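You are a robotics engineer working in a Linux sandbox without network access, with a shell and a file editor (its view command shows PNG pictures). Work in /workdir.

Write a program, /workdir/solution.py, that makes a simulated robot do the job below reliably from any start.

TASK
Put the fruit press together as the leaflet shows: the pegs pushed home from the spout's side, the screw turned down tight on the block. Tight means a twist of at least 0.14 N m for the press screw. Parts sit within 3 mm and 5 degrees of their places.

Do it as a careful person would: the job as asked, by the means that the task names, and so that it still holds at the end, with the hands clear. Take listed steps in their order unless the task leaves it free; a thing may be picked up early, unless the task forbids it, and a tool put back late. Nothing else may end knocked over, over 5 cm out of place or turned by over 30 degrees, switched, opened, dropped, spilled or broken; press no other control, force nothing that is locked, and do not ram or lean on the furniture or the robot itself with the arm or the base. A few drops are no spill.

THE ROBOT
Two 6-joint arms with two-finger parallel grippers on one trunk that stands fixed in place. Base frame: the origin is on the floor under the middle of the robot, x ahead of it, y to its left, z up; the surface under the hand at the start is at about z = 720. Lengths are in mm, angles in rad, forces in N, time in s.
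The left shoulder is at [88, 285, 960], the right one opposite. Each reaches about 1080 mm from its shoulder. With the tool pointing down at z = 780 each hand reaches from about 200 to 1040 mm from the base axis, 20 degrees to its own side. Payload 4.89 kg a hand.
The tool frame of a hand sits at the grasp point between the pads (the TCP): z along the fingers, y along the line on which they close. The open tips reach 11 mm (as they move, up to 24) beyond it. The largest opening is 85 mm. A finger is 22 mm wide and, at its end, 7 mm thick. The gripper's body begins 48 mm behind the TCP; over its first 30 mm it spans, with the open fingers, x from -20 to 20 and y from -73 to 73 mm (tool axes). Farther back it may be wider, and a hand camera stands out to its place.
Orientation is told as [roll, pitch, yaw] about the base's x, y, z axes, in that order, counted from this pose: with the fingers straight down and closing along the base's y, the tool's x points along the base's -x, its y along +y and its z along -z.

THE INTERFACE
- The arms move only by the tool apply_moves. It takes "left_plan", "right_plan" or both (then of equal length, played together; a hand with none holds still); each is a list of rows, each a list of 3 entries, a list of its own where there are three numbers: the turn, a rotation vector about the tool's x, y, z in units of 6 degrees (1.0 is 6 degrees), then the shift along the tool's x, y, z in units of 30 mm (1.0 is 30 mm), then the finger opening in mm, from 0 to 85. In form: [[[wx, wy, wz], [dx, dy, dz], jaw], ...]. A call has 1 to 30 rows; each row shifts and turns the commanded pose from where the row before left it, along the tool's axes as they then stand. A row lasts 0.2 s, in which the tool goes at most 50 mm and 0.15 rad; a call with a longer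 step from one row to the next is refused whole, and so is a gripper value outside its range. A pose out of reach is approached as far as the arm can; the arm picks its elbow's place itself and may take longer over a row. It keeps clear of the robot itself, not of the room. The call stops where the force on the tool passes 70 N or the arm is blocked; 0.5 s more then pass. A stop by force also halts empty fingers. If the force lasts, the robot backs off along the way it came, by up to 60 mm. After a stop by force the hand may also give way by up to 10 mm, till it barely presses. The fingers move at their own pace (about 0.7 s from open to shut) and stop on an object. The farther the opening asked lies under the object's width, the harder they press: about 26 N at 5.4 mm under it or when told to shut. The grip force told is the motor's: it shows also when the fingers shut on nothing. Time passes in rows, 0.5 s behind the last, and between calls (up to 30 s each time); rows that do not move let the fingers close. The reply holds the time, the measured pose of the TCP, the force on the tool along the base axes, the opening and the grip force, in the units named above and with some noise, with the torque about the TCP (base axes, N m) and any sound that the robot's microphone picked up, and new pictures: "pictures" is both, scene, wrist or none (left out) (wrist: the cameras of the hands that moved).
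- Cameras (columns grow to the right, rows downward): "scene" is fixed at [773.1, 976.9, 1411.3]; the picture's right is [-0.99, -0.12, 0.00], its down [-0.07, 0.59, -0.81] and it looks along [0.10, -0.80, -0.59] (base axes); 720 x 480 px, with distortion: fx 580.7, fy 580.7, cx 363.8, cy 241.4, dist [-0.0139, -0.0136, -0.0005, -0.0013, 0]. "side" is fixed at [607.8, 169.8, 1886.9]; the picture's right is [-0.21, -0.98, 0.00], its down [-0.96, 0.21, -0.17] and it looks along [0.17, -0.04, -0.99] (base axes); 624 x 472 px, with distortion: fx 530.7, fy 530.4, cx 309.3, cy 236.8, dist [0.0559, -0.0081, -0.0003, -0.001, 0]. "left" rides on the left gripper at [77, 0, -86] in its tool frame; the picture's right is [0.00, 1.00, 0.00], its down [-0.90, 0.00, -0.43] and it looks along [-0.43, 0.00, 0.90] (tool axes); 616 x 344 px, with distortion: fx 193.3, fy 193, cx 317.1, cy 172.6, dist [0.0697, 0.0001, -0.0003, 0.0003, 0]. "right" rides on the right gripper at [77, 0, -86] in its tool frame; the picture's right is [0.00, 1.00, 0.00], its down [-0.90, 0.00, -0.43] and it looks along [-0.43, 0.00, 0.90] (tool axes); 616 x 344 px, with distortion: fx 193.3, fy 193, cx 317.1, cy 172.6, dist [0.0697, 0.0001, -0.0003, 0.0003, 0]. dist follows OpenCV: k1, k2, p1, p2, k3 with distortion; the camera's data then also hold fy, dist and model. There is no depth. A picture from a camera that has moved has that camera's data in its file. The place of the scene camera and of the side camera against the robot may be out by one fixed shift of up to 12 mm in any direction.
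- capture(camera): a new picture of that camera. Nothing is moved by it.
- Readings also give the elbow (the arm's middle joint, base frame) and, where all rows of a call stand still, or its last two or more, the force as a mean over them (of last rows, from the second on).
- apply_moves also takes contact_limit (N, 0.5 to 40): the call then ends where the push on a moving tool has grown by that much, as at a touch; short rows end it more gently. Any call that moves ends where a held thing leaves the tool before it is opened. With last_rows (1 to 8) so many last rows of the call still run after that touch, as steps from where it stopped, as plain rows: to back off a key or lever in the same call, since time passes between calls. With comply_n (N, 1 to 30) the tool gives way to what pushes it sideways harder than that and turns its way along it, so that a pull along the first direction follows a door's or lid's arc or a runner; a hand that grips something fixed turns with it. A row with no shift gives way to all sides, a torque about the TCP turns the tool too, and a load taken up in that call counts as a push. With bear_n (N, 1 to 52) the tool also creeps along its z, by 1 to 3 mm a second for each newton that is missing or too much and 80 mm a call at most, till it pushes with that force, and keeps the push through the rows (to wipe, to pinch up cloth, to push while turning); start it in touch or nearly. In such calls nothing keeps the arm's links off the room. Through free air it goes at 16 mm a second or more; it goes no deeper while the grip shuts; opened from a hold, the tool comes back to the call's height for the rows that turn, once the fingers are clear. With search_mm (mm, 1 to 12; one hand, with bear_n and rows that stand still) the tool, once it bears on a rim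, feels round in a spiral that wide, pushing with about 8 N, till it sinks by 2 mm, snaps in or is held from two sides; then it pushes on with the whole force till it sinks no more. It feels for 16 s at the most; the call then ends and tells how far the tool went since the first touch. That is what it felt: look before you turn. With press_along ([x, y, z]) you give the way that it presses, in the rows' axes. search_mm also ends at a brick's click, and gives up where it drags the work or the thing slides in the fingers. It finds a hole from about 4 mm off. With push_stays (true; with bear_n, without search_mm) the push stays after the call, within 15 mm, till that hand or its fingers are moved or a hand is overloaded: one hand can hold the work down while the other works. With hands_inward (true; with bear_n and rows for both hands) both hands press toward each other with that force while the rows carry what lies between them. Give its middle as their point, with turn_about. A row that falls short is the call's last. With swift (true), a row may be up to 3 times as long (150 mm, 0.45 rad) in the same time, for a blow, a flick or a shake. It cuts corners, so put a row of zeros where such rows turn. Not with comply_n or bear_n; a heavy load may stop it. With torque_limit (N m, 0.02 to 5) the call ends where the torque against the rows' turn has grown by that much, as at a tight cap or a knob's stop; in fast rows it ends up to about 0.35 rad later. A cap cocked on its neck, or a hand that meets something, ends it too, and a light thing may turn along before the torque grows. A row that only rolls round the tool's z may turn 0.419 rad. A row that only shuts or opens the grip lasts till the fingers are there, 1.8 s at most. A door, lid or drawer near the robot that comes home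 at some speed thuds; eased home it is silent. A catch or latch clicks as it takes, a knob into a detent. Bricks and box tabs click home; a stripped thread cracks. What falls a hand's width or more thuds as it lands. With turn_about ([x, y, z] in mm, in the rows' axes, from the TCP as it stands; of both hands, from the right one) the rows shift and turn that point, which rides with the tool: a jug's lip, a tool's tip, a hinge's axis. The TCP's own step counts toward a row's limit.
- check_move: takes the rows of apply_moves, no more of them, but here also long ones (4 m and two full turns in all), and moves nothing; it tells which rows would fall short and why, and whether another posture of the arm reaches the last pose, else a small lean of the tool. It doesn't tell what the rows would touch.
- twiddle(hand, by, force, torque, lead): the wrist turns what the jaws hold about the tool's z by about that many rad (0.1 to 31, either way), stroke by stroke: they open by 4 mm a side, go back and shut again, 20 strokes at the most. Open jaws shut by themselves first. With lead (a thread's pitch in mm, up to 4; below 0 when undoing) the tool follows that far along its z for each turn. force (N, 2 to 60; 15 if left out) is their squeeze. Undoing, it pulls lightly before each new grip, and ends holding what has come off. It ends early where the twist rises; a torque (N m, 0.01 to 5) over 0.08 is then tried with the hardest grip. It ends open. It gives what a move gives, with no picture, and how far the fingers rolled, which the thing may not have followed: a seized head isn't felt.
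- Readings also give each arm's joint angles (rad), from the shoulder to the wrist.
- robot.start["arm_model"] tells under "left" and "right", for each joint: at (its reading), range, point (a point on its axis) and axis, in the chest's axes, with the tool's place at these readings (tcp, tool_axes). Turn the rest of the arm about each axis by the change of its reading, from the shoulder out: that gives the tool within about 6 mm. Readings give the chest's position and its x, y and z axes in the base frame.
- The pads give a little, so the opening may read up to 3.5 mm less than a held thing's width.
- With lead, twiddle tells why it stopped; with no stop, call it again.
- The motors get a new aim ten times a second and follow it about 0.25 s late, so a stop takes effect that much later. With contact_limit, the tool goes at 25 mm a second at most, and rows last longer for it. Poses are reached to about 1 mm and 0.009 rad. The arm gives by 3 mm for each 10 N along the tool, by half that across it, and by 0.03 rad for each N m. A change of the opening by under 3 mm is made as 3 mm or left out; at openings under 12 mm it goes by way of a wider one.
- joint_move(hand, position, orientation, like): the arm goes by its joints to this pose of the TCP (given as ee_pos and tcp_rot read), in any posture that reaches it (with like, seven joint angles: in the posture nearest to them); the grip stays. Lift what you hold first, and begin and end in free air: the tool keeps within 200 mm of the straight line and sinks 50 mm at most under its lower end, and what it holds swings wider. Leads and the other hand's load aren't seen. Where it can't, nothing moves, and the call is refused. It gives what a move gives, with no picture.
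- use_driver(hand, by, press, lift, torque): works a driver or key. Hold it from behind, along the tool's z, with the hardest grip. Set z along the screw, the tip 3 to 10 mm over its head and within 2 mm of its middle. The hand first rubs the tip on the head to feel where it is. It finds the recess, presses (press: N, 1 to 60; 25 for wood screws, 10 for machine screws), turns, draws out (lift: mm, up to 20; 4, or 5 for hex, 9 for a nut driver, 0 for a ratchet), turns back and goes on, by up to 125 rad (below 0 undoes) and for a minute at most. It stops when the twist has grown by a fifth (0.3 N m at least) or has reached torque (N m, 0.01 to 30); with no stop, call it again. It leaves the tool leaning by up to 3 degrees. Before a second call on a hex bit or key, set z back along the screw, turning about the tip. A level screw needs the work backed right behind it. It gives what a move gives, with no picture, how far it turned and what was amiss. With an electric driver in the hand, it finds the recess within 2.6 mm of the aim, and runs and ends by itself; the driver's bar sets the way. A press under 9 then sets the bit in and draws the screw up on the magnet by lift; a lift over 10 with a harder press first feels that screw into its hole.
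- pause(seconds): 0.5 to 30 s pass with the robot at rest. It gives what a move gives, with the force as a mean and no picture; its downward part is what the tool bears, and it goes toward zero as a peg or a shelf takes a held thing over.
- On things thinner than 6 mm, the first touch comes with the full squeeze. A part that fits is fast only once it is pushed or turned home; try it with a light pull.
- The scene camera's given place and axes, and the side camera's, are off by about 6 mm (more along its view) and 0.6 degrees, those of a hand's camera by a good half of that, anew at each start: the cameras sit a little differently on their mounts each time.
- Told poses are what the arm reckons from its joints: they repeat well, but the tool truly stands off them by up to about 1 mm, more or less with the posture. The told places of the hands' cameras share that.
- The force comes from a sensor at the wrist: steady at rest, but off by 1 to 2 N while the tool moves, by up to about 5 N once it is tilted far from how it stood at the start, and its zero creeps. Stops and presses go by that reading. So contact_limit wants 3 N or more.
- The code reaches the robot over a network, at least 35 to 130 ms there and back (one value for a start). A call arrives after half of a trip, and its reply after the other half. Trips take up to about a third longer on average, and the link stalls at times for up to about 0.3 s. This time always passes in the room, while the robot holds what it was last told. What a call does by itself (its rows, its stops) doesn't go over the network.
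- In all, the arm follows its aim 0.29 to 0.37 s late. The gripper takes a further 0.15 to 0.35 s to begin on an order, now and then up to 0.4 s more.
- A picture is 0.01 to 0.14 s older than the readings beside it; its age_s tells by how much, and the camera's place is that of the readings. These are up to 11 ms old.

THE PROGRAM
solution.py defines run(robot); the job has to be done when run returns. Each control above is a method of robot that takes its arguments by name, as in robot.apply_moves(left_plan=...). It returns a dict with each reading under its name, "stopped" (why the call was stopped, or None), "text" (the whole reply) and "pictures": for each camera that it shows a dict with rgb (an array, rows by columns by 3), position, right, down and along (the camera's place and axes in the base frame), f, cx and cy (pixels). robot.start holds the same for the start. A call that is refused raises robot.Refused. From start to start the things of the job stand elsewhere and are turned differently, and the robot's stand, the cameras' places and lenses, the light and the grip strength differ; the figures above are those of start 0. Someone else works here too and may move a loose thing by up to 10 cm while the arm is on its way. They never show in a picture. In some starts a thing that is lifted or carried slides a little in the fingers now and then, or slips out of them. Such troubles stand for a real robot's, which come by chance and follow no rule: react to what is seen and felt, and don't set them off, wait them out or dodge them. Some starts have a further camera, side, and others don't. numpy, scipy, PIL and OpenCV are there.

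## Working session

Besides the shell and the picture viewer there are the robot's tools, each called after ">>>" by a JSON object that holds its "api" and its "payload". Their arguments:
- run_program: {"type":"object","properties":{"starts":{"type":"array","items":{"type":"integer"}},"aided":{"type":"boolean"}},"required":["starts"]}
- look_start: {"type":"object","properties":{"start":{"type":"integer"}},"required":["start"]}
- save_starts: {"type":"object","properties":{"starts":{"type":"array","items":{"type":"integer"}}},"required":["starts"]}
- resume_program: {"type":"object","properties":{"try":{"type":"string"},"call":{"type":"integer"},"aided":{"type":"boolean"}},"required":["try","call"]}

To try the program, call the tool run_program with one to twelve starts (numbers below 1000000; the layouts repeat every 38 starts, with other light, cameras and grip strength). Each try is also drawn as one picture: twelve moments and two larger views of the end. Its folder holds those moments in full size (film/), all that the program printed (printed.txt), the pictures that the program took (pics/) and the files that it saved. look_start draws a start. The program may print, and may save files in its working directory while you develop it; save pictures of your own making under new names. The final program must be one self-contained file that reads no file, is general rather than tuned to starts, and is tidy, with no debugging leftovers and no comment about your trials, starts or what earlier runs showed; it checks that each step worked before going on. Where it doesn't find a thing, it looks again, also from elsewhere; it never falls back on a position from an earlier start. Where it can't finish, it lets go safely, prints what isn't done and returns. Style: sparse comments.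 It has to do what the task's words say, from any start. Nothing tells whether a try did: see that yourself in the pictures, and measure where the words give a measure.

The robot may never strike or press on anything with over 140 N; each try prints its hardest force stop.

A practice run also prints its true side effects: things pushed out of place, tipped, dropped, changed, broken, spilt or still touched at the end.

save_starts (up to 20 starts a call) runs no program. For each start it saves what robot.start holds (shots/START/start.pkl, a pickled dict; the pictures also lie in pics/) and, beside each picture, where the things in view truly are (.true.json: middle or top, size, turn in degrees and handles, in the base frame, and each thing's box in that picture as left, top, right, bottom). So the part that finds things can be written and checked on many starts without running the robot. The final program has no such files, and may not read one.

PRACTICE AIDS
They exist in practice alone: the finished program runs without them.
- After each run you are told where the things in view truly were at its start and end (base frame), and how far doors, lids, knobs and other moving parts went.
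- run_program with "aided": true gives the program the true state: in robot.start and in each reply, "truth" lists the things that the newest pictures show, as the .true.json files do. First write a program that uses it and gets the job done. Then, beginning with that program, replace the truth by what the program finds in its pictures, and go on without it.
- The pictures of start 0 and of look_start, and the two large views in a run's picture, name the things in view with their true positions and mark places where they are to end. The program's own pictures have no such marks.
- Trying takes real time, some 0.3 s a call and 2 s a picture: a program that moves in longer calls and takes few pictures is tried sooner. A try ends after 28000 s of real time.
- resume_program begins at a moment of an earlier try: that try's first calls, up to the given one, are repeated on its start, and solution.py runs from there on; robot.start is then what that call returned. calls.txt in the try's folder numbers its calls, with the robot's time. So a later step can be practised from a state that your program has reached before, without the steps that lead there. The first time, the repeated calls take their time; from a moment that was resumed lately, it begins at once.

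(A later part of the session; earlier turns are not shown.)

```bash
cd /workdir; cat src/d_vision.py
```

```text
# ---------------------------------------------------------------- seeing

COLOURS = np.array([(62, 108, 110), (165, 115, 65), (150, 42, 36), (160, 160, 170), (85, 55, 44), (35, 22, 12), (0, 0, 0)])
# The way in which the colour changes from one material to another; by hue where shade or shine may mislead.
CHANGE = unit(COLOURS[None] - COLOURS[:, None])
for one, others, way in ((TABLE, [WOOD, RED, BROWN], (1, -0.55, -0.45)), (BROWN, [WOOD], (0.35, 0.45, -0.8)),
                         (METAL, [WOOD, RED], (0.75, -0.1, -0.65))):
    CHANGE[one, others], CHANGE[others, one] = unit(way), -unit(way)
CELL, VOXEL = 3.0, 6.0
GRID = np.stack(np.meshgrid(np.arange(300, 1350, CELL), np.arange(-800, 900, CELL), indexing="ij"), -1)

# Expected deviations of a pose: three shifts in mm, three turns in hundredths of a radian.
ON_TABLE = np.array([30, 30, 0, 0, 0, 30.0])
ANYHOW = np.array([15, 15, 15, 20, 20, 20.0])
STANDING = np.array([3, 3, 0.15, 0, 0, 3.0])
HELD_FAST = np.array([0.4, 0.15, 0.4, 0.3, 0.6, 0.3])
SLID = np.array([1.2, 0.15, 6, 0.5, 6, 0.5])
SAGGED = np.array([1.5, 1.5, 6, 8, 6, 2.0])
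MOUNT = np.array([4, 4, 6, 0.5, 0.5, 0.5])
# The share of its edges by which a part counts as found.
CONVINCING = collections.defaultdict(lambda: 0.55, peg=0.66)


def bump(x):
    return frame(x[:3], turn(x[3:] / 100))


def lookup(table, P):
    index = np.round((P[..., :2] - GRID[0, 0]) / CELL).astype(int)
    return table[np.clip(index[..., 0], 0, GRID.shape[0] - 1), np.clip(index[..., 1], 0, GRID.shape[1] - 1)]


def pixels(image, uv):
    uv = uv.astype(np.float32)
    return cv2.remap(image, uv[..., 0], uv[..., 1], cv2.INTER_LINEAR, borderMode=cv2.BORDER_REPLICATE)


@functools.lru_cache(None)
def template(kind, rest):
    """A part's footprint by the millimetre, with a ring of opposite weight round it."""
    shape = SHAPES[kind]
    span = np.arange(-int(shape.radius) - 20, int(shape.radius) + 21.0)
    inside = np.zeros((len(span),) * 2, bool)
    for height in (shape.level, 24, 40):
        P = np.stack(np.meshgrid(span, span, [height], indexing="ij"), -1)[:, :, 0]
        inside |= shape.distance(apply(inv(shape.rests[rest]), P)) < 0.8
    outside = ndimage.distance_transform_edt(~inside)
    ring = (outside > 3) & (outside < 15)
    return cv2.blur((inside / inside.sum() - ring / ring.sum()).astype(np.float32), (3, 3))


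def camera_pose(picture):
    u, _, vt = np.linalg.svd(np.array([picture["right"], picture["down"], picture["along"]], float).T)
    return frame(picture["position"], u @ vt)


class View:
    """A picture from a hand's camera, with both grippers masked out."""

    def __init__(self, picture, arm, other):
        self.arm, self.told = arm, camera_pose(picture)
        self.tool = self.told @ inv(arm.mount)
        self.f = np.array([picture["f"], picture.get("fy", picture["f"])], float)
        self.c = np.array([picture["cx"], picture["cy"]], float)
        self.dist = np.array(picture.get("dist", np.zeros(5)), float)
        self.image = cv2.GaussianBlur(np.asarray(picture["rgb"], np.float32), (0, 0), 0.6)
        self.hulls, self.balls = hand_hulls(arm.width), other.balls(other.pose, other.width)
        self.update()
        self.mask()

    def mask(self):
        hidden = np.zeros(self.image.shape[:2], np.uint8)
        for hull in self.hulls:
            ahead = np.maximum(apply(self.back @ self.tool, hull), (-np.inf, -np.inf, 11))
            cv2.fillConvexPoly(hidden, cv2.convexHull(np.round(self.project(apply(self.pose, ahead))).astype(np.int32)), 1)
        for *centre, r in self.balls:
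            C = apply(self.back, centre)
            if C[2] > 0.4 * norm(C) and C[2] > r + 10:
                size = (r + 4) * self.f[0] * norm(C) / C[2] ** 2
                cv2.circle(hidden, np.round(self.project(np.array(centre))).astype(int).tolist(), int(size), 1, -1)
        hidden[[0, -1]] = hidden[:, [0, -1]] = 1
        self.room = cv2.distanceTransform(1 - hidden, cv2.DIST_L2, 3)

    def update(self):
        self.pose = self.told @ bump(self.arm.correction)
        self.eye, self.back = self.pose[:3, 3], inv(self.pose)

    def project(self, P):
        C = apply(self.back, P)
        depth = np.maximum(C[..., 2], 1e-2)
        x, y = C[..., 0] / depth, C[..., 1] / depth
        r2 = np.minimum(x * x + y * y, 6)
        k1, k2, p1, p2, k3 = self.dist
        g = 1 + r2 * (k1 + r2 * (k2 + r2 * k3))
        uv = np.stack([x * g + 2 * p1 * x * y + p2 * (r2 + 2 * x * x), y * g + p1 * (r2 + 2 * y * y) + 2 * p2 * x * y], -1)
        return np.where(C[..., 2:] > 10, np.clip(uv * self.f + self.c, -5e3, 5e3), -5e3)

    def shows(self, uv, margin):
        rows, columns = self.room.shape
        index = np.round(uv).astype(int)
        return self.room[np.clip(index[..., 1], 0, rows - 1), np.clip(index[..., 0], 0, columns - 1)] > margin

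    def rays(self, uv):
        K = np.array([[self.f[0], 0, self.c[0]], [0, self.f[1], self.c[1]], [0, 0, 1]])
        xy = cv2.undistortPoints(uv.reshape(-1, 1, 2), K, self.dist).reshape(-1, 2)
        return unit(np.c_[xy, np.ones(len(xy))]) @ self.pose[:3, :3].T

    def bare(self):
        """How much each pixel looks like the blue-green table top."""
        r, g, b = np.moveaxis(self.image + 4, 2, 0)
        return np.clip(0.5 - (np.log(r / np.minimum(g, b * 1.15)) + 0.2) / 0.2, 0, 1)


def nearest(views, spot, count=4):
    return sorted(views, key=lambda v: norm(v.eye - spot) + 1e3 * (not v.shows(v.project(spot), 12)))[:count]


class World:
    """What is known of the table and of the parts on it."""

    def __init__(self):
        self.parts = [Part(kind) for kind in KIT]
        self.z = 720.0
        self.ground = np.ones(GRID.shape[:2], bool)
        self.inland = self.fixture_gap = np.full(GRID.shape[:2], 1e3)

    def known(self):
        return [p for p in self.parts if p.pose is not None]

    def cast(self, eye, rays):
        """Depth, material and face that each ray meets first."""
        depth, face = np.full(len(rays), np.inf), np.full(len(rays), -1)
        ground = eye + rays * ((self.z - eye[2]) / np.minimum(rays[:, 2], -1e-3))[:, None]
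        stuff = np.where(lookup(self.ground, ground), TABLE, OTHER)
        for n, part in enumerate(self.known()):
            to = part.middle() - eye
            near = np.flatnonzero(to @ to - (rays @ to) ** 2 < part.shape.radius ** 2)
            if not len(near):
                continue
            o, d = apply(inv(part.pose), eye), rays[near] @ part.pose[:3, :3]
            for m, solid in enumerate(part.shape.solids):
                t, side = solid.hit(o, d)
                first = t < depth[near]
                k = near[first]
                depth[k], stuff[k], face[k] = t[first], solid.stuff, (n * 20 + m) * 10 + side[first]
        return depth, stuff, face

    def outline(self, view, part):
        """The part's edges that the view should show, with the change of colour expected across each."""
        distance = norm(part.middle() - view.eye)
        if distance > 520:
            return None
        eye, step = apply(inv(part.pose), view.eye), np.clip(distance / 65, 1.6, 6)
        edges = [(p, d, np.full(len(p), i)) for i, s in enumerate(part.shape.solids) if s.traced
                 for p, d in s.edges(eye, step)]
        P, D, solid = (np.concatenate(column) for column in zip(*edges))
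        uv = view.project(apply(part.pose, P))
        along = view.project(apply(part.pose, P + 0.5 * D)) - uv
        keep = view.shows(uv, 3.5) & (norm(along, axis=1) * norm(P - eye, axis=1) > 0.12 * view.f[0])
        if keep.sum() < 6:
            return None
        P, solid, uv, normal = P[keep], solid[keep], uv[keep], unit(along[keep])[:, ::-1] * (1, -1)
        to = apply(part.pose, P) - view.eye
        beside = view.rays(np.vstack([uv + normal * s for s in (-2, -0.15, 0.15, 2)]))
        depth, stuff, face = (a.reshape(5, -1) for a in self.cast(view.eye, np.vstack([unit(to), beside])))
        a, b = stuff[2], stuff[3]
        keep = (depth[0] > norm(to, axis=1) - 1) & (face[2] != face[3]) & (stuff[1] == a) & (stuff[4] == b)
        vague = (a == b) | (a == OTHER) | (b == OTHER)
        return [column[keep] for column in (P, normal, CHANGE[a, b], vague, solid)] if keep.sum() >= 6 else None

    @staticmethod
    def measure(view, part, outline, reach):
        """Offsets in pixels from the outline to the nearest fitting edges, and their contrasts."""
        P, normal, change, vague, _ = outline
        uv = view.project(apply(part.pose, P))
        s = np.arange(-reach - 1, reach + 1.01, 0.5)
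        line = uv[:, None] + normal[:, None] * s[None, :, None]
        along = (normal[:, ::-1] * (1, -1))[:, None]
        profile = sum(pixels(view.image, line + along * q) for q in (-1.2, 0, 1.2)) / 3
        slope, s = profile[:, 2:] - profile[:, :-2], s[1:-1]
        e = np.where(vague[:, None], norm(slope, axis=2), np.einsum("nsc,nc->ns", slope, change))
        e = e * view.shows(line[:, 1:-1], 2) * 100 / np.maximum(profile.mean((1, 2)), 45)[:, None]
        peak = (e[:, 1:-1] >= e[:, :-2]) & (e[:, 1:-1] > e[:, 2:])
        j = np.argmax(e[:, 1:-1] * peak * np.exp(-0.5 * (s[1:-1] / reach) ** 2), 1)
        i = np.arange(len(j))
        before, top, after = e[i, j], e[i, j + 1], e[i, j + 2]
        offset = s[j + 1] + 0.25 * np.clip((before - after) / np.minimum(before - 2 * top + after, -1e-6), -1, 1)
        return offset, top * peak[i, j]

    def quality(self, views, part, tolerance=1.2):
        """The share of the part's clear edges that the views confirm, and the weight of that evidence."""
        seen, found = np.zeros((2, len(part.shape.solids)))
        for view in views:
            outline = self.outline(view, part)
            if outline is not None:
                offset, contrast = self.measure(view, part, outline, 3)
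                clear, solid = ~outline[3], outline[4]
                np.add.at(seen, solid, clear)
                np.add.at(found, solid, clear & (np.abs(offset) < tolerance) & (contrast > 4))
        weight = np.sqrt(seen)
        return (weight * found / np.maximum(seen, 1)).sum() / max(weight.sum(), 1e-6), weight.sum()

    def prefers(self, view, part, new, old):
        """By how much the view favours the new pose, judged by the edges that differ between the two."""
        gain = count = 0
        for part.pose in (new, old):
            outline = self.outline(view, part)
            if outline is not None:
                moved = view.project(apply(new, outline[0])) - view.project(apply(old, outline[0]))
                telling = np.abs((moved * outline[1]).sum(1)) > 1.3
                count += telling.sum()
                for part.pose, sign in ((new, 1), (old, -1)):
                    offset, contrast = self.measure(view, part, outline, 3)
                    gain += sign * (np.clip(contrast / 10, 0, 1) * np.exp(-offset ** 2))[telling].sum()
        return gain / (count + 30)

    def fit(self, views, freedom, reaches=(9, 7, 5, 3, 2, 1.5), calibrate=False):
        """Moves parts, with what they carry, until their edges lie on those of the views.

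        freedom maps each part to the deviations to expect.
        """
        parts = list(freedom)
        members = [(n, p) for n, part in enumerate(parts) for p in self.parts if part in (p, p.carrier)]
        arms = list({v.arm: 0 for v in views}) if calibrate else []
        spread = np.concatenate([*freedom.values(), *[MOUNT] * len(arms), [5 * calibrate]])
        total, outlines = np.zeros(len(spread)), {}
        pivots = [p.pivot() for p in parts]
        for number, reach in enumerate(reaches):
            H, g = np.zeros((len(spread), len(spread))), np.zeros(len(spread))
            for view, (n, part) in itertools.product(views, members):
                if number % 2 == 0:
                    outlines[view, part] = self.outline(view, part)
                outline = outlines[view, part]
                if outline is None:
                    continue
                offset, contrast = self.measure(view, part, outline, reach)
                W = apply(part.pose, outline[0])
                uv = view.project(W)
                G = np.stack([((view.project(W + 0.1 * e) - uv) * outline[1]).sum(1) * 10 for e in np.eye(3)], 1)
                J = np.zeros((len(W), len(spread)))
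                movers = [(n, pivots[n], 1)] + ([(len(parts) + arms.index(view.arm), view.pose, -1)] if arms else [])
                for k, F, sign in movers:
                    J[:, 6 * k:6 * k + 6] = sign * np.c_[G @ F[:3, :3], np.cross(W - F[:3, 3], G) @ F[:3, :3] / 100]
                J[:, -1] = G[:, 2]
                w = np.clip(contrast / 12, 0, 1) * (contrast > 3.5) * np.where(outline[3], 0.35, 1)
                w = w * (np.abs(G).max(1) < 20) / (1 + (offset / max(0.3 * reach, 0.5)) ** 2)
                H += J.T @ (J * w[:, None])
                g += J.T @ (w * offset)
            step = spread * np.linalg.solve(H * np.outer(spread, spread) + np.eye(len(spread)),
                                            spread * g - total / np.maximum(spread, 1e-9))
            total += step
            self.z += step[-1]
            for n, part in enumerate(parts):
                part.pose = shifted(pivots[n] @ bump(step[6 * n:6 * n + 6]) @ inv(pivots[n]) @ part.pose, Z * step[-1])
            for n, arm in enumerate(arms, len(parts)):
                arm.correction = arm.correction + step[6 * n:6 * n + 6]
            for view in views:
                view.update()

    def rival(self, view, part, starts, freedom):
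        """The best of the fits from these starts, and by how much the view prefers it to the present pose."""
        present, fits = part.pose, []
        for part.pose in starts:
            self.fit([view], {part: freedom}, (7, 5, 4, 3, 2, 2, 1.5))
            pose = part.pose
            fits.append((pose, self.prefers(view, part, pose, present)))
        part.pose = present
        return max(fits, key=lambda entry: entry[1])

    def occupancy(self, views, height):
        """For each cell, how far the views agree that something is there at this height; 1 where unseen."""
        P = np.dstack([GRID, np.full(GRID.shape[:2], self.z + height)])
        bare, weight = np.zeros((2, *GRID.shape[:2]))
        for view in views:
            uv = view.project(P)
            w = view.shows(uv, 4) * (200 / norm(P - view.eye, axis=2)) ** 3
            bare += w * pixels(view.bare(), uv)
            weight += w
        return np.where(weight > 0.01, 1 - np.clip(bare / np.maximum(weight, 1e-9) * 1.8, 0, 1), 1).astype(np.float32)

    def footprint(self, part, margin):
        covered = np.zeros(GRID.shape[:2], bool)
        near = norm(GRID - part.middle()[:2], axis=2) < part.shape.radius + margin
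        for height in (part.shape.level, 24, 40):
            covered[near] |= part.distance(np.c_[GRID[near], np.full(near.sum(), self.z + height)]) < margin
        return covered

    def map_table(self, views):
        labels, count = ndimage.label(ndimage.binary_opening(self.occupancy(views, 0) < 0.3, iterations=2))
        if not count:
            raise Trouble("no table is in view")
        top = np.argwhere(labels == 1 + np.argmax(np.bincount(labels.ravel())[1:]))
        table = np.zeros(GRID.shape[:2], np.uint8)
        cv2.fillConvexPoly(table, cv2.convexHull(top[:, ::-1].astype(np.int32)), 1)
        self.ground, self.inland = table > 0, ndimage.distance_transform_edt(table) * CELL

    def map_fixtures(self, views):
        """Whatever stands on the table and is no part, such as the leaflet, is kept clear of."""
        rest = (self.occupancy(views, 4) > 0.5) & (self.inland > 0)
        for part in self.known():
            rest &= ~self.footprint(part, 30)
        rest = ndimage.binary_opening(rest, iterations=12)
        self.ground = (self.inland > 0) & ~ndimage.binary_dilation(rest, iterations=3)
        if rest.any():
            self.fixture_gap = ndimage.distance_transform_edt(~rest) * CELL

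    def guesses(self, part, occupied, count=8):
        """The poses on the table at which the part's footprint matches best."""
        shape, found = part.shape, []
        skip = 2 if shape.radius > 100 else 1
        occupied = cv2.blur(occupied, (2 * skip - 1,) * 2)[::skip, ::skip]
        half = int((shape.radius + 18) / (CELL * skip))
        for number, rest in enumerate(shape.rests):
            best, best_yaw = np.full(occupied.shape, -1.0), np.zeros(occupied.shape)
            plan = template(part.kind, number)
            for yaw in np.arange(0, shape.yaws + 1e-6, 8 / shape.radius):
                M = turn(Z * yaw)[:2, :2] * CELL * skip
                M = np.c_[M, len(plan) // 2 - M @ (half, half)]
                kernel = cv2.warpAffine(plan, M, (2 * half + 1,) * 2, flags=cv2.WARP_INVERSE_MAP | cv2.INTER_LINEAR)
                score = cv2.filter2D(occupied, -1, kernel * (CELL * skip) ** 2, borderType=cv2.BORDER_CONSTANT)
                best_yaw[score > best] = yaw
                best = np.maximum(best, score)
            for i, j in np.argwhere((best == ndimage.maximum_filter(best, 13)) & (best > 0.25)):
                found.append((best[i, j], flat(*GRID[i * skip, j * skip], self.z, best_yaw[i, j]), rest))
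        found.sort(key=lambda entry: -entry[0])
        turns = (0, np.pi) if shape.yaws > np.pi else (0,)
        return [[place @ spin(Z, t) @ rest for t in turns] for _, place, rest in found[:count]]

    def rested(self, part):
        """The pose in which the part comes to lie when it is let go just over the table."""
        shape = part.shape
        axis = {"peg": X, "screw": Z}.get(part.kind)
        if axis is not None:
            rest = shape.rests[0]
            yaw = heading(part.pose[:3, :3] @ axis) - heading(rest[:3, :3] @ axis)
        else:
            rest = max((r @ spin(Z, t) for r in shape.rests for t in (0, np.pi)), key=lambda r: r[2, :3] @ part.pose[2, :3])
            yaw = heading((part.pose[:3, :3] @ rest[:3, :3].T)[:, 0])
        pose = flat(0, 0, self.z, yaw) @ rest
        return shifted(pose, (part.middle() - part.middle(pose)) * (1, 1, 0))

    def propped(self, part):
        """The nearest pose on the table that is halfway between upside down and upright."""
        R = part.pose[:3, :3]
        up = R @ max(HALFWAY[part.kind], key=lambda u: R[2] @ u)
        pose = frame(R=turn(unit(np.cross(up, Z)) * angle_between(up, Z)) @ R)
        across = (part.middle() - part.middle(pose))[:2]
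        return shifted(pose, (*across, self.z - apply(pose, part.shape.points)[:, 2].min()))

    def freedom(self, part):
        tilts = np.array([0, 0, 1, 2, 2, 0]) * (part.kind == "screw")
        return ON_TABLE * (1, 1, 1, 1, 1, part.has_heading()) + tilts

    def detect(self, views, parts, tolerance=1.2):
        """Looks for these parts, of unknown place, on the table."""
        maps, inner = {}, (self.inland > 12) & self.ground
        hidden = ndimage.maximum_filter(self.occupancy(views, 0) * inner, 7) * self.ground
        for part in parts:
            level = part.shape.level
            if level not in maps:
                maps[level] = np.minimum(self.occupancy(views, level), hidden)
            occupied = maps[level].copy()
            for other in self.known():
                occupied[self.footprint(other, 7)] = 0
            best = (CONVINCING[part.kind], None)
            for variants in self.guesses(part, occupied):
                near, fits = nearest(views, part.middle(variants[0])), []
                for part.pose in variants:
                    self.fit(near, {part: self.freedom(part)})
                    fits.append((*self.quality(near, part, tolerance), part.pose))
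                score, weight, pose = max(fits, key=lambda entry: (entry[0] - 0.4) * entry[1])
                if score > best[0] and weight > 7:
                    best = (score, pose)
                if best[0] > 0.72:
                    break
            part.pose = best[1]
            log("detect", part.kind, round(best[0], 2))

    # ------------------------------------------------------------ parts that have fallen

    def surprise(self, view):
        """Two pictures: where something hides the table that no known part accounts for, and where it is bare."""
        rows, columns = view.room.shape
        uv = np.stack(np.meshgrid(np.arange(0.0, columns, 2), np.arange(0.0, rows, 2)), -1)
        table = (self.cast(view.eye, view.rays(uv))[1] == TABLE).reshape(uv.shape[:2])
        table = ndimage.binary_erosion(table).repeat(2, 0).repeat(2, 1)[:rows, :columns]
        bare = view.bare()
        return np.dstack([table * (1 - bare), ndimage.minimum_filter(bare, 7)]).astype(np.float32) * (view.room > 4)[..., None]

    def evidence(self, views):
        """For each voxel, how much the views speak for an unknown thing there, and how far it would fall."""
        cells = ((self.inland > 0) & (norm(GRID, axis=2) < 1220))[::2, ::2]
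        heights = self.z + np.arange(-1, 42) * VOXEL
        P = np.dstack([np.repeat(GRID[::2, ::2][cells][:, None], len(heights), 1), np.tile(heights, (cells.sum(), 1))])
        votes = np.zeros((*P.shape[:2], 2))
        for view in views:
            near = norm(P[:, 0, :2] - view.eye[:2], axis=1) < 520
            if near.any():
                weight = np.minimum((280 / norm(P[near] - view.eye, axis=2)) ** 2, 1)
                votes[near] += pixels(self.surprise(view), view.project(P[near])) * weight[..., None]
        score = (votes[..., 0] - 3 * votes[..., 1]) / (votes.sum(2) + 2) * (lookup(self.fixture_gap, P) > 50)
        room = np.min([P[..., 2] - self.z] + [part.distance(P) for part in self.known()], axis=0)
        floor = np.maximum.accumulate(np.where(room < 2, heights, -np.inf), axis=1)
        volume = np.full((2, *cells.shape, len(heights)), -2, np.float32)
        volume[:, cells] = np.where(room < -2, -1, score), heights - floor
        return volume

    def hunches(self, views, part, count=8):
        """Poses, however tilted, in which the part best fills what the views cannot account for."""
        random, shape = np.random.default_rng(0), part.shape
        (score, fall), corner = self.evidence(views), np.append(GRID[0, 0], self.z - VOXEL)
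        spots = corner + VOXEL * np.argwhere((score > 0.2) & (fall < shape.radius))
        if not len(spots):
            return []
        points = shape.points[random.choice(len(shape.points), 80)] - shape.middle
        levers = np.maximum(norm(points[:, None] * (1 - np.eye(3)), axis=2).max(0), 20)

        def rate(R, p):
            index = ((points @ R.transpose(0, 2, 1) + p[:, None] - corner) / VOXEL).transpose(2, 0, 1)
            filled, loose = (ndimage.map_coordinates(volume, index, order=1, cval=-2) for volume in (score, fall))
            return filled.mean(1) - np.maximum(loose.min(1) - 3, 0) / 50 - (p[:, 2] - self.z) / 2000

        R = Rotation.from_quat(random.normal(size=(30000, 4))).as_matrix()
        p = random.choice(spots, len(R)) - (R @ random.choice(points, len(R))[..., None])[..., 0]
        best = np.argsort(-rate(R, p))[:700]
        R, p = R[best], p[best]
        rating = rate(R, p)
        for size in np.geomspace(16, 1.5, 200):
            twist, shift = random.normal(size=(2, *p.shape)) * size
            tried = R @ Rotation.from_rotvec(twist / levers).as_matrix(), p + shift / 2
            new = rate(*tried)
            better = new > rating
            R[better], p[better], rating[better] = tried[0][better], tried[1][better], new[better]
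        chosen = []
        for k in np.argsort(-rating)[:(rating > 0.08).sum()]:
            if all(norm(p[k] - p[j]) > 15 or angle_between(R[k] @ shape.axis, R[j] @ shape.axis) > 0.3 for j in chosen):
                chosen.append(k)
        for k in chosen[:3]:
            log("    hunch", part.kind, p[k], R[k] @ shape.axis * 10, rating[k])
        return [frame(p[k] - R[k] @ shape.middle, R[k]) for k in chosen[:count]]

    def trace(self, views, part, poses, least):
        """Fits the part freely from each of the poses, then reversed and rolled, and keeps the best fit."""
        def fitted(pose, free=True):
            part.pose = pose
            near = nearest(views, part.middle(), 6)
            for reaches in ((9, 7, 5, 4), (5, 3, 2, 1.5)):
                self.fit(near, {part: ANYHOW if free else self.freedom(part)}, reaches)
            score, weight = self.quality(near, part)
            return score * min(weight / 10, 1) + 0.05 * (not free), part.pose

        shape, by_score = part.shape, operator.itemgetter(0)
        rolls = [spin(shape.axis, roll) for roll in ROUND[2::2] if shape.yaws]
        ends = [frame(shape.axis * shift) @ spin(Y, flip) for shift in (0, -20, 20) for flip in (0, np.pi)]
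        best = max(map(fitted, poses), key=by_score)
        for turns in (ends, rolls, ends):
            best = max([best] + [fitted(best[1] @ frame(shape.middle) @ T @ frame(-shape.middle)) for T in turns], key=by_score)
        part.pose = best[1]
        score, part.pose = max(best, fitted(self.rested(part), False), key=by_score)
        log("  trace", part.kind, part.middle(), part.pose[2, :3] * 10, score)
        if score < least or lookup(self.fixture_gap, part.middle()) < 40:
            part.pose = None
```

```bash
cd /workdir; cat src/i_job.py
```

```text
# ---------------------------------------------------------------- the job

def post_wish(grip):
    """The camera should look from the side of the short tenon."""
    return np.inf if grip.width < 24 else 8 * (grip.tool[2, 0] >= 0)


def peg_wish(grip):
    """The hand leans toward the tip with its camera behind, so that it sees the hole."""
    lean = np.degrees(np.arcsin(grip.tool[0, 2]))
    return abs(lean - 22) / 2 if 10 < lean < 35 and grip.tool[0, 0] < 0 and grip.width > 12 else np.inf


def beam_wish(grip):
    return 0 if grip.cost < 20 else np.inf


def screw_wish(grip):
    """By the knob, with the camera on the side of the tip."""
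    return 0 if grip.width > 40 and grip.tool[2, 0] < -0.3 and grip.tool[2, 2] < 0.05 else np.inf


class Step:
    """A part's place in the base's frame, the way out of it, and how far out the part first meets its seat."""

    def __init__(self, name, spot, turns, way, mouth, wish=None):
        self.name, self.kind, self.spot, self.turns = name, name.split()[-1], np.array(spot, float), turns
        self.way, self.mouth, self.wish = way, mouth, wish
        self.leeway = 2.2 if self.kind in ("peg", "basket") else 6.0


ENDS = (POST_X, -POST_X)
BEAM_FOOT = POST_FOOT + SHOULDER
HALF_TURNS = [np.eye(4), spin(Z, np.pi)]
ANY_TURN = [spin(Z, a) for a in ROUND]


def peg_steps(name, hole):
    return [Step(name, (x, SIDE_Y, POST_FOOT + hole), [spin(Z, -np.pi / 2)], Y, PEG_SHAFT, peg_wish) for x in ENDS]


STEPS = [
    *[Step("post", (x, 0, POST_FOOT), HALF_TURNS, Z, SILL_TOP - POST_FOOT, post_wish) for x in ENDS[::-1]],
    *peg_steps("lower peg", LOW_HOLE),
    Step("basket", (0, 0, PAN_FLOOR), ANY_TURN, Z, PAN_TOP - PAN_FLOOR),
    Step("block", (0, 0, PAN_FLOOR + PULP_TOP), ANY_TURN, Z, BASKET_TOP - PULP_TOP),
    Step("beam", (0, 0, BEAM_FOOT), HALF_TURNS, Z, 230 - SHOULDER, beam_wish),
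    *peg_steps("upper peg", HIGH_HOLE),
    Step("screw", (0, 0, BEAM_FOOT + NUT_TOP - SCREW_TIP), ANY_TURN, Z, SCREW_TIP, screw_wish)]

# Where to try in turn when a part misses its seat: shifts along and across the pads in mm, a turn in degrees.
SEARCH = [(0, 0, 0), (0, 0, 0), (2.2, 0, 0), (-2.2, 0, 0), (0, 2.2, 0), (0, -2.2, 0), (4.4, 0, 0), (-4.4, 0, 0),
          (2, 2, 1), (-2, -2, -1), (-2, 2, -1), (2, -2, 1)]
TIGHT = 0.235
# How a fitted part sags, the play that it has in its seat, and the ways in which it may have missed its place.
LOOSENESS = collections.defaultdict(
    lambda: (np.eye(4), np.zeros(6), np.array([0, 0, 8, 0, 0, 0.0])),
    basket=(np.eye(4), np.zeros(6), np.array([5, 5, 1, 0, 0, 0.0])),
    peg=(frame(Z * -0.6, turn(Y * -0.042)), np.array([0.6, 0, 0, 0, 0, 2.5]), np.array([0, 8, 0, 0, 0, 0.0])))


@functools.lru_cache(None)
def low_balls():
    """The parts of the hand that come near the table while the lower pegs go in."""
    balls = hand_balls(30)
    balls = balls[balls[:, 3] > 10]
    poses = [frame((x, y, 52), pointing(-np.pi / 2, rad(25))) for x in ENDS for y in (50, 85, 120)]
    balls = np.vstack([np.c_[apply(T, balls[:, :3]), balls[:, 3]] for T in poses])
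    return balls[balls[:, 2] - balls[:, 3] < 100]


def headroom(site, P):
    """How tall a thing may be at these points without hindering the work at this site."""
    P = apply(inv(site), np.concatenate([P[..., :2], np.full_like(P[..., :1], site[2, 3])], -1))[..., :2]
    room = np.where(np.hypot(np.maximum(np.abs(P[..., 0]) - POST_X, 0), P[..., 1]) < 94, 0.0, 300.0)
    for *centre, height, r in low_balls():
        room = np.where(norm(P - centre, axis=-1) < r + 12, np.minimum(room, height - r - 12), room)
    return room


class Job(Handler):
    def __init__(self, robot):
        super().__init__(robot)
        self.placed = self.tight = False

    def fitted(self, step):
        return next((p for p in self.world.parts if p.step is step), None)

    def seat(self, step, site=None):
        site = self.base.pose if site is None else site
        place = site @ frame(step.spot)
        return Seat([place @ T for T in step.turns], site[:3, :3] @ step.way * (step.mouth + 14), step.wish)

    # ------------------------------------------------------------ the place of work

    def reach_at(self, site):
        """The least slack that the arms have in the hardest poses of the job."""
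        def slack(arm, spots, lean, yaw=-np.pi / 2):
            return min(arm.slack(site @ frame(spot, pointing(yaw, rad(lean)))) for spot in spots)

        posts = slack(self.left, [(x, 0, z) for x in ENDS for z in (132, 190)], 55)
        beam = max(slack(self.left, [(0, 0, 280)], 0, yaw) for yaw in (0, np.pi))
        pegs = min(max(slack(arm, [(x, 45, z), (x, 110, z)], 22) for arm in self.arms) for x in ENDS for z in (50, 240))
        return min(posts, beam, pegs, max(slack(arm, [(0, 0, 355)], 0) for arm in self.arms))

    def in_the_way(self, site):
        loose = [(p, apply(p.pose, p.shape.points)) for p in self.loose()]
        return [p for p, P in loose if (headroom(site, P) < P[:, 2] - site[2, 3]).any()]

    def choose_site(self):
        """A place for the base, spout toward the robot, that the arms reach and where little is in the way."""
        world, options = self.world, []
        grid = itertools.product(range(690, 860, 15), range(-140, 200, 20), rad((60, 75, 90, 105)))
        for site in [self.base.pose] + [flat(x, y, world.z, yaw) for x, y, yaw in grid]:
            feet = apply(site, [(a, b, 0) for a in (-67, 67) for b in (-80, 80)])
            corners = apply(site, [(a, b, 0) for a in (-140, 0, 140) for b in (-90, 0, 200)])
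            reach = self.reach_at(site)
            if reach > 12 and lookup(world.inland, feet).min() > 30 and lookup(world.fixture_gap, corners).min() > 50:
                cost = sum({"peg": 1.0, "stand": 20.0}.get(p.kind, 1.5) for p in self.in_the_way(site))
                options.append((cost - min(reach, 30) / 20 - (site is self.base.pose), site))
        if not options:
            raise Trouble("there is no room to work")
        return min(options, key=lambda option: option[0])[1]

    def set_base(self):
        if self.base.pose is None:
            raise Trouble("the base is not to be found")
        stays = self.placed and (self.reach_at(self.base.pose) > 0 or self.fitted(STEPS[4]))
        site = self.base.pose if stays else self.choose_site()
        log("site", site[:3, 3], np.degrees(heading(site[:, 0])), *[p.kind for p in self.in_the_way(site)])
        self.ceiling = headroom(site, GRID)
        moves = site is not self.base.pose
        for part in sorted(self.in_the_way(site), key=lambda p: p.middle()[0]):
            if part.kind != "stand" and not self.move_aside(part, functools.partial(self.handy, part, site)) and moves:
                raise Trouble(f"the {part.kind} is in the way")
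        if moves:
            self.put_down(self.fetch([self.base], spot_on_table(site), 14).arm, site)
        self.placed = True

    def handy(self, part, site, pose):
        """Whether the part can be taken from that pose to its place in a press at the site."""
        before, self.base.pose = self.base.pose, site
        plan = self.plan(part, self.seat(next(s for s in STEPS if s.kind == part.kind)), pose)
        self.base.pose = before
        return plan

    # ------------------------------------------------------------ fitting a part

    def sight_press(self, view):
        if self.world.quality([view], self.base)[1] > 6:
            before = self.base.pose
            self.world.fit([view], {self.base: STANDING})
            score, weight = self.world.quality([view], self.base)
            log("  press", (inv(before) @ self.base.pose)[:3, 3], np.degrees(gap(before, self.base.pose)[1]), score, weight)
            if score < 0.35:
                self.base.pose = before
                if weight > 10:
                    raise Trouble("the press is not where it was")

    def line_up(self, arm, step, goal, proof):
        """Brings the held part in front of its seat, by sight."""
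        def wanted(out):
            seat = self.seat(step)
            return shifted(seat.goals[goal], unit(seat.entry) * (step.mouth + out))

        part = arm.held
        # The beam hides the press from the camera, so the first look is taken from beside it.
        aside = self.base.pose[:3, 1] * (48 if step.kind == "beam" else 0)
        self.travel(arm, shifted(wanted(14), aside) @ inv(part.local))
        for number in range(4):
            view = self.look_at_load(arm, proof)
            if number == 0 or step.kind != "beam":
                self.sight_press(view)
            d, a = gap(part.pose, wanted(7))
            if d < 2 and a < rad(1.5):
                break
            self.move(arm, wanted(7) @ inv(part.local))

    def push(self, arm, home, way, mouth):
        """Feels its way toward home, giving way sideways; returns how far from home it stopped."""
        self.settle(arm, shifted(home, way * (mouth + 4)))
        self.rest()
        zero, aside, out = arm.force, np.zeros(3), mouth + 4
        while out > -3.5:
            out -= 1.5 if out > mouth - 7 or out < 5 else min(4.0, out - 3)
            for _ in range(4):
                self.line(arm, shifted(home, way * out + aside))
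                force = arm.force - zero
                across = force - way * (force @ way)
                if norm(across) < 1.8:
                    break
                aside = aside + across * min(0.2, 0.8 / norm(across))
            if force @ way > 2.2:
                break
        left = (arm.pose - home)[:3, 3] @ way
        log("  push", out, left, force, aside)
        return left

    def insert(self, arm, step, goal):
        """Tries till the held part is well inside its seat; returns how far from home it stopped."""
        for number, (a, b, twist) in enumerate(SEARCH):
            self.line_up(arm, step, goal, 0.12 if number else 0.25)
            seat = self.seat(step)
            way = unit(seat.entry)
            along = unit(np.cross(way, arm.pose[:3, 1])) if step.kind != "peg" else Z
            place = seat.goals[goal]
            place = frame(place[:3, 3] + along * a + np.cross(way, along) * b, turn(way * rad(twist)) @ place[:3, :3])
            home = place @ inv(arm.held.local)
            left = self.push(arm, home, way, step.mouth)
            if left < (22 if step.kind == "peg" else min(step.mouth - 10, 15)):
                return left
            self.move(arm, shifted(home, way * (step.mouth + 8)), 10)
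        raise Trouble(f"the {step.name} does not go in")

    def misfit(self, arm, part):
        """Looks at a fitted part; returns how far it is from its place, and how well it is seen there."""
        view, step = self.see(arm), part.step
        self.sight_press(view)
        seat = self.seat(step)
        sag, play, error = LOOSENESS[step.kind]
        part.pose = min(seat.goals, key=lambda T: gap(T, part.pose)[1]) @ sag
        self.world.fit([view], {part: play}, (4, 3, 2, 1.5))
        place = part.pose
        starts = [shifted(place, unit(seat.entry) * out) for out in range(0, int(step.mouth) - 12, 7)]
        pose, gain = self.world.rival(view, part, starts, play + error)
        off = (pose - place)[:3, 3]
        if gain > 0.1 and (norm(off) if step.kind == "basket" else off @ unit(seat.entry)) > step.leeway:
            part.pose = pose
        log("  misfit", part.kind, (pose - place)[:3, 3] @ self.base.pose[:3, :3], gain, *self.world.quality([view], part))
        return gap(place, part.pose)[0], self.world.quality([view], part)[0]

    def see_peg_home(self, peg, felt=0.0):
        """Looks at a fitted peg and, while it stands out, pushes it on with the shut finger tips."""
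        def touching():
            place = self.seat(peg.step).goals[0]
            axes = pointing(heading(place[:, 0]), rad(22))
            return frame(apply(place, (-PEG_HEAD, 0, -2)), axes) @ frame((11, 0, -tip_reach(0)))

        way, step = self.base.pose[:3, 1], peg.step
        arm = max(self.arms, key=lambda a: (min(a.slack(touching()), 10), -gap(a.pose, touching())[0]))
        self.park(self.other(arm))
        for last in (False, False, True):
            self.travel(arm, backed(shifted(touching(), way * -22), 40), 30)
            out, score = self.misfit(arm, peg)
            out = max(out, felt) if score > 0.42 else 36
            if out < step.leeway or last:
                break
            self.travel(arm, shifted(touching(), way * (out + 10)), 0)
            felt = self.push(arm, touching(), way, out + 4)
            self.move(arm, shifted(arm.pose, way * 10))
        if score < 0.3:
            peg.hand_over(None, None)
            raise Trouble(f"the {step.name} is not in its hole")

    def fit_part(self, step):
        parts, lift = [p for p in self.loose() if p.kind == step.kind], LIFT
        if not parts:
            raise Trouble(f"the {step.name} is not to be found")
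        for extra in (0, 0, 3):
            _, arm, _, goal = self.fetch(parts, self.seat(step), lift)
            part = arm.held
            left = self.insert(arm, step, goal)
            self.let_go(arm)
            part.hand_over(self.base, self.seat(step).goals[goal], step)
            if step.kind == "peg":
                return self.see_peg_home(part, left)
            if self.misfit(arm, part)[0] < step.leeway + extra:
                return
            part.hand_over(None, part.pose)
            parts, lift = [part], step.mouth + 10
        raise Trouble(f"the {step.name} does not sit in its place")

    # ------------------------------------------------------------ the screw

    def tighten(self):
        screw = self.fitted(STEPS[-1])
        arm = max(self.arms, key=lambda a: a.slack(self.base.pose @ frame((0, 0, 355), pointing(-np.pi / 2))))
        self.park(self.other(arm))

        def over(height=0.0):
            """The hand at the knob, rolled back as far as it goes, with the pads along two of the knob's sides."""
            T = frame(apply(screw.pose, Z * (KNOB + tip_reach(50) - 12 + height)), pointing(heading(screw.pose[:, 1])))
            return T @ spin(Z, np.ceil((arm.solve(T)[0][5] - rad(165)) / rad(60)) * rad(60))

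        self.travel(arm, over(35), 72)
        log("  over", np.degrees(arm.solve(arm.pose)[0]))
        self.sight_press(self.see(arm))
        try:
            for _ in range(12):
                back = arm.solve(over())[0][5] - arm.solve(arm.aim)[0][5]
                self.play({arm: [arm.aim @ spin(Z, -a) for a in np.linspace(0, back, 2 + int(abs(back) / 0.35))[1:]]})
                if self.feel(arm, over(), 8, 5) > 4:
                    raise Trouble("the fingers met something above the knob")
                self.rest()
                zero = arm.torque[2]
                self.set_jaw(arm, 0)
                log("  knob", arm.width, arm.force, screw.local[:3, 3])
                if arm.width < 40:
                    raise Trouble("the knob was not caught")
                self.tight = self.stroke(arm, screw, zero)
                if self.tight:
                    return
                self.set_jaw(arm, 72)
            raise Trouble("the screw does not get tight")
        finally:
            self.set_jaw(arm, 72)
            self.move(arm, backed(arm.pose, 35), 15)

    def stroke(self, arm, screw, zero):
        """Turns the screw by 240 degrees, in small steps when it nears the block; tells whether it is tight."""
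        turned, stopped = 0, None
        while turned < 240:
            spare = screw.local[2, 3] - (PAN_FLOOR + PULP_TOP + BLOCK_TOP)
            gentle = spare < 5.5 or arm.torque[2] - zero > 0.12 or stopped
            rows, angle = (1, 4) if gentle else (int(min(6, (240 - turned) / 10, (spare - 5) * 4.5)) or 1, 10)
            plan = [[[0, 0, angle / 6], [0, 0, 0], 0]] * rows
            before = arm.pose
            reply = self.robot.apply_moves(pictures="none", bear_n=4, torque_limit=0.3, **{arm.name + "_plan": plan})
            stopped = self.note(reply)["stopped"]
            arm.aim = arm.pose
            roll = rotvec(before[:3, :3].T @ arm.pose[:3, :3])[2]
            screw.pose = screw.pose @ frame(Z * -PITCH * roll / (2 * np.pi), turn(-Z * roll))
            turned += rows * angle
            log("   turn", turned, spare, arm.pose[2, 3] - self.world.z, f"{arm.torque[2] - zero:.3f}", arm.force, (stopped or "")[:60])
            if gentle and (arm.torque[2] - zero > TIGHT or stopped and "torque" in stopped):
                if not -10 < spare < 9:
                    raise Trouble("the screw binds, but not on the block")
                return True
        return False

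    # ------------------------------------------------------------ the whole

    def free_hands(self):
        for arm in self.arms:
            if arm.held:
                self.put_down(arm, arm.held_from)

    def look_in_seat(self, step):
        """A part that slipped just over its seat may have fallen into it."""
        goals = self.seat(step).goals
        for part in [p for p in self.world.parts if p.kind == step.kind and not p.carrier]:
            if part.pose is None and step.kind in ("basket", "block"):
                part.pose = goals[0]
                self.world.trace(self.inspect(part), part, goals[:1], 0.48)
            for goal in goals:
                if part.pose is not None and np.less(gap(goal, part.pose), (3, 0.15)).all():
                    return part.hand_over(self.base, goal, step)

    def assemble(self):
        self.free_hands()
        self.take_stock()
        if self.placed and self.base.pose is not None and not self.fitted(STEPS[-1]):
            self.look_in_seat(next(step for step in STEPS if not self.fitted(step)))
        self.set_base()
        for step in STEPS:
            if not self.fitted(step):
                self.fit_part(step)
        if not self.tight:
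            self.tighten()
        for step in STEPS[::-1]:
            if step.kind == "peg":
                self.see_peg_home(self.fitted(step))

    def withdraw(self):
        """Sets down what is still held and takes both hands away."""
        for arm in self.arms:
            with contextlib.suppress(Trouble, self.robot.Refused):
                if arm.held:
                    self.put_down(arm, arm.held_from)
            with contextlib.suppress(Trouble, self.robot.Refused):
                if arm.held:
                    self.feel(arm, shifted(arm.pose, Z * (self.world.z - arm.pose[2, 3])), 5, 3)
                    self.let_go(arm)
                self.park(arm)

    def missing(self):
        """What is not done."""
        def off(step):
            part = self.fitted(step)
            return not part or step.kind != "screw" and gap(part.pose, self.seat(step).goals[0])[0] > 3

        return [step.name for step in STEPS if off(step)] + ["tightening"] * (not self.tight)

    def work(self):
        for _ in range(12):
            try:
                self.assemble()
                break
            except (Trouble, self.robot.Refused) as trouble:
                print("Setback:", trouble)
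        self.withdraw()
        print("Not done: " + ", ".join(self.missing()) if self.missing() else "The press is put together.")
```

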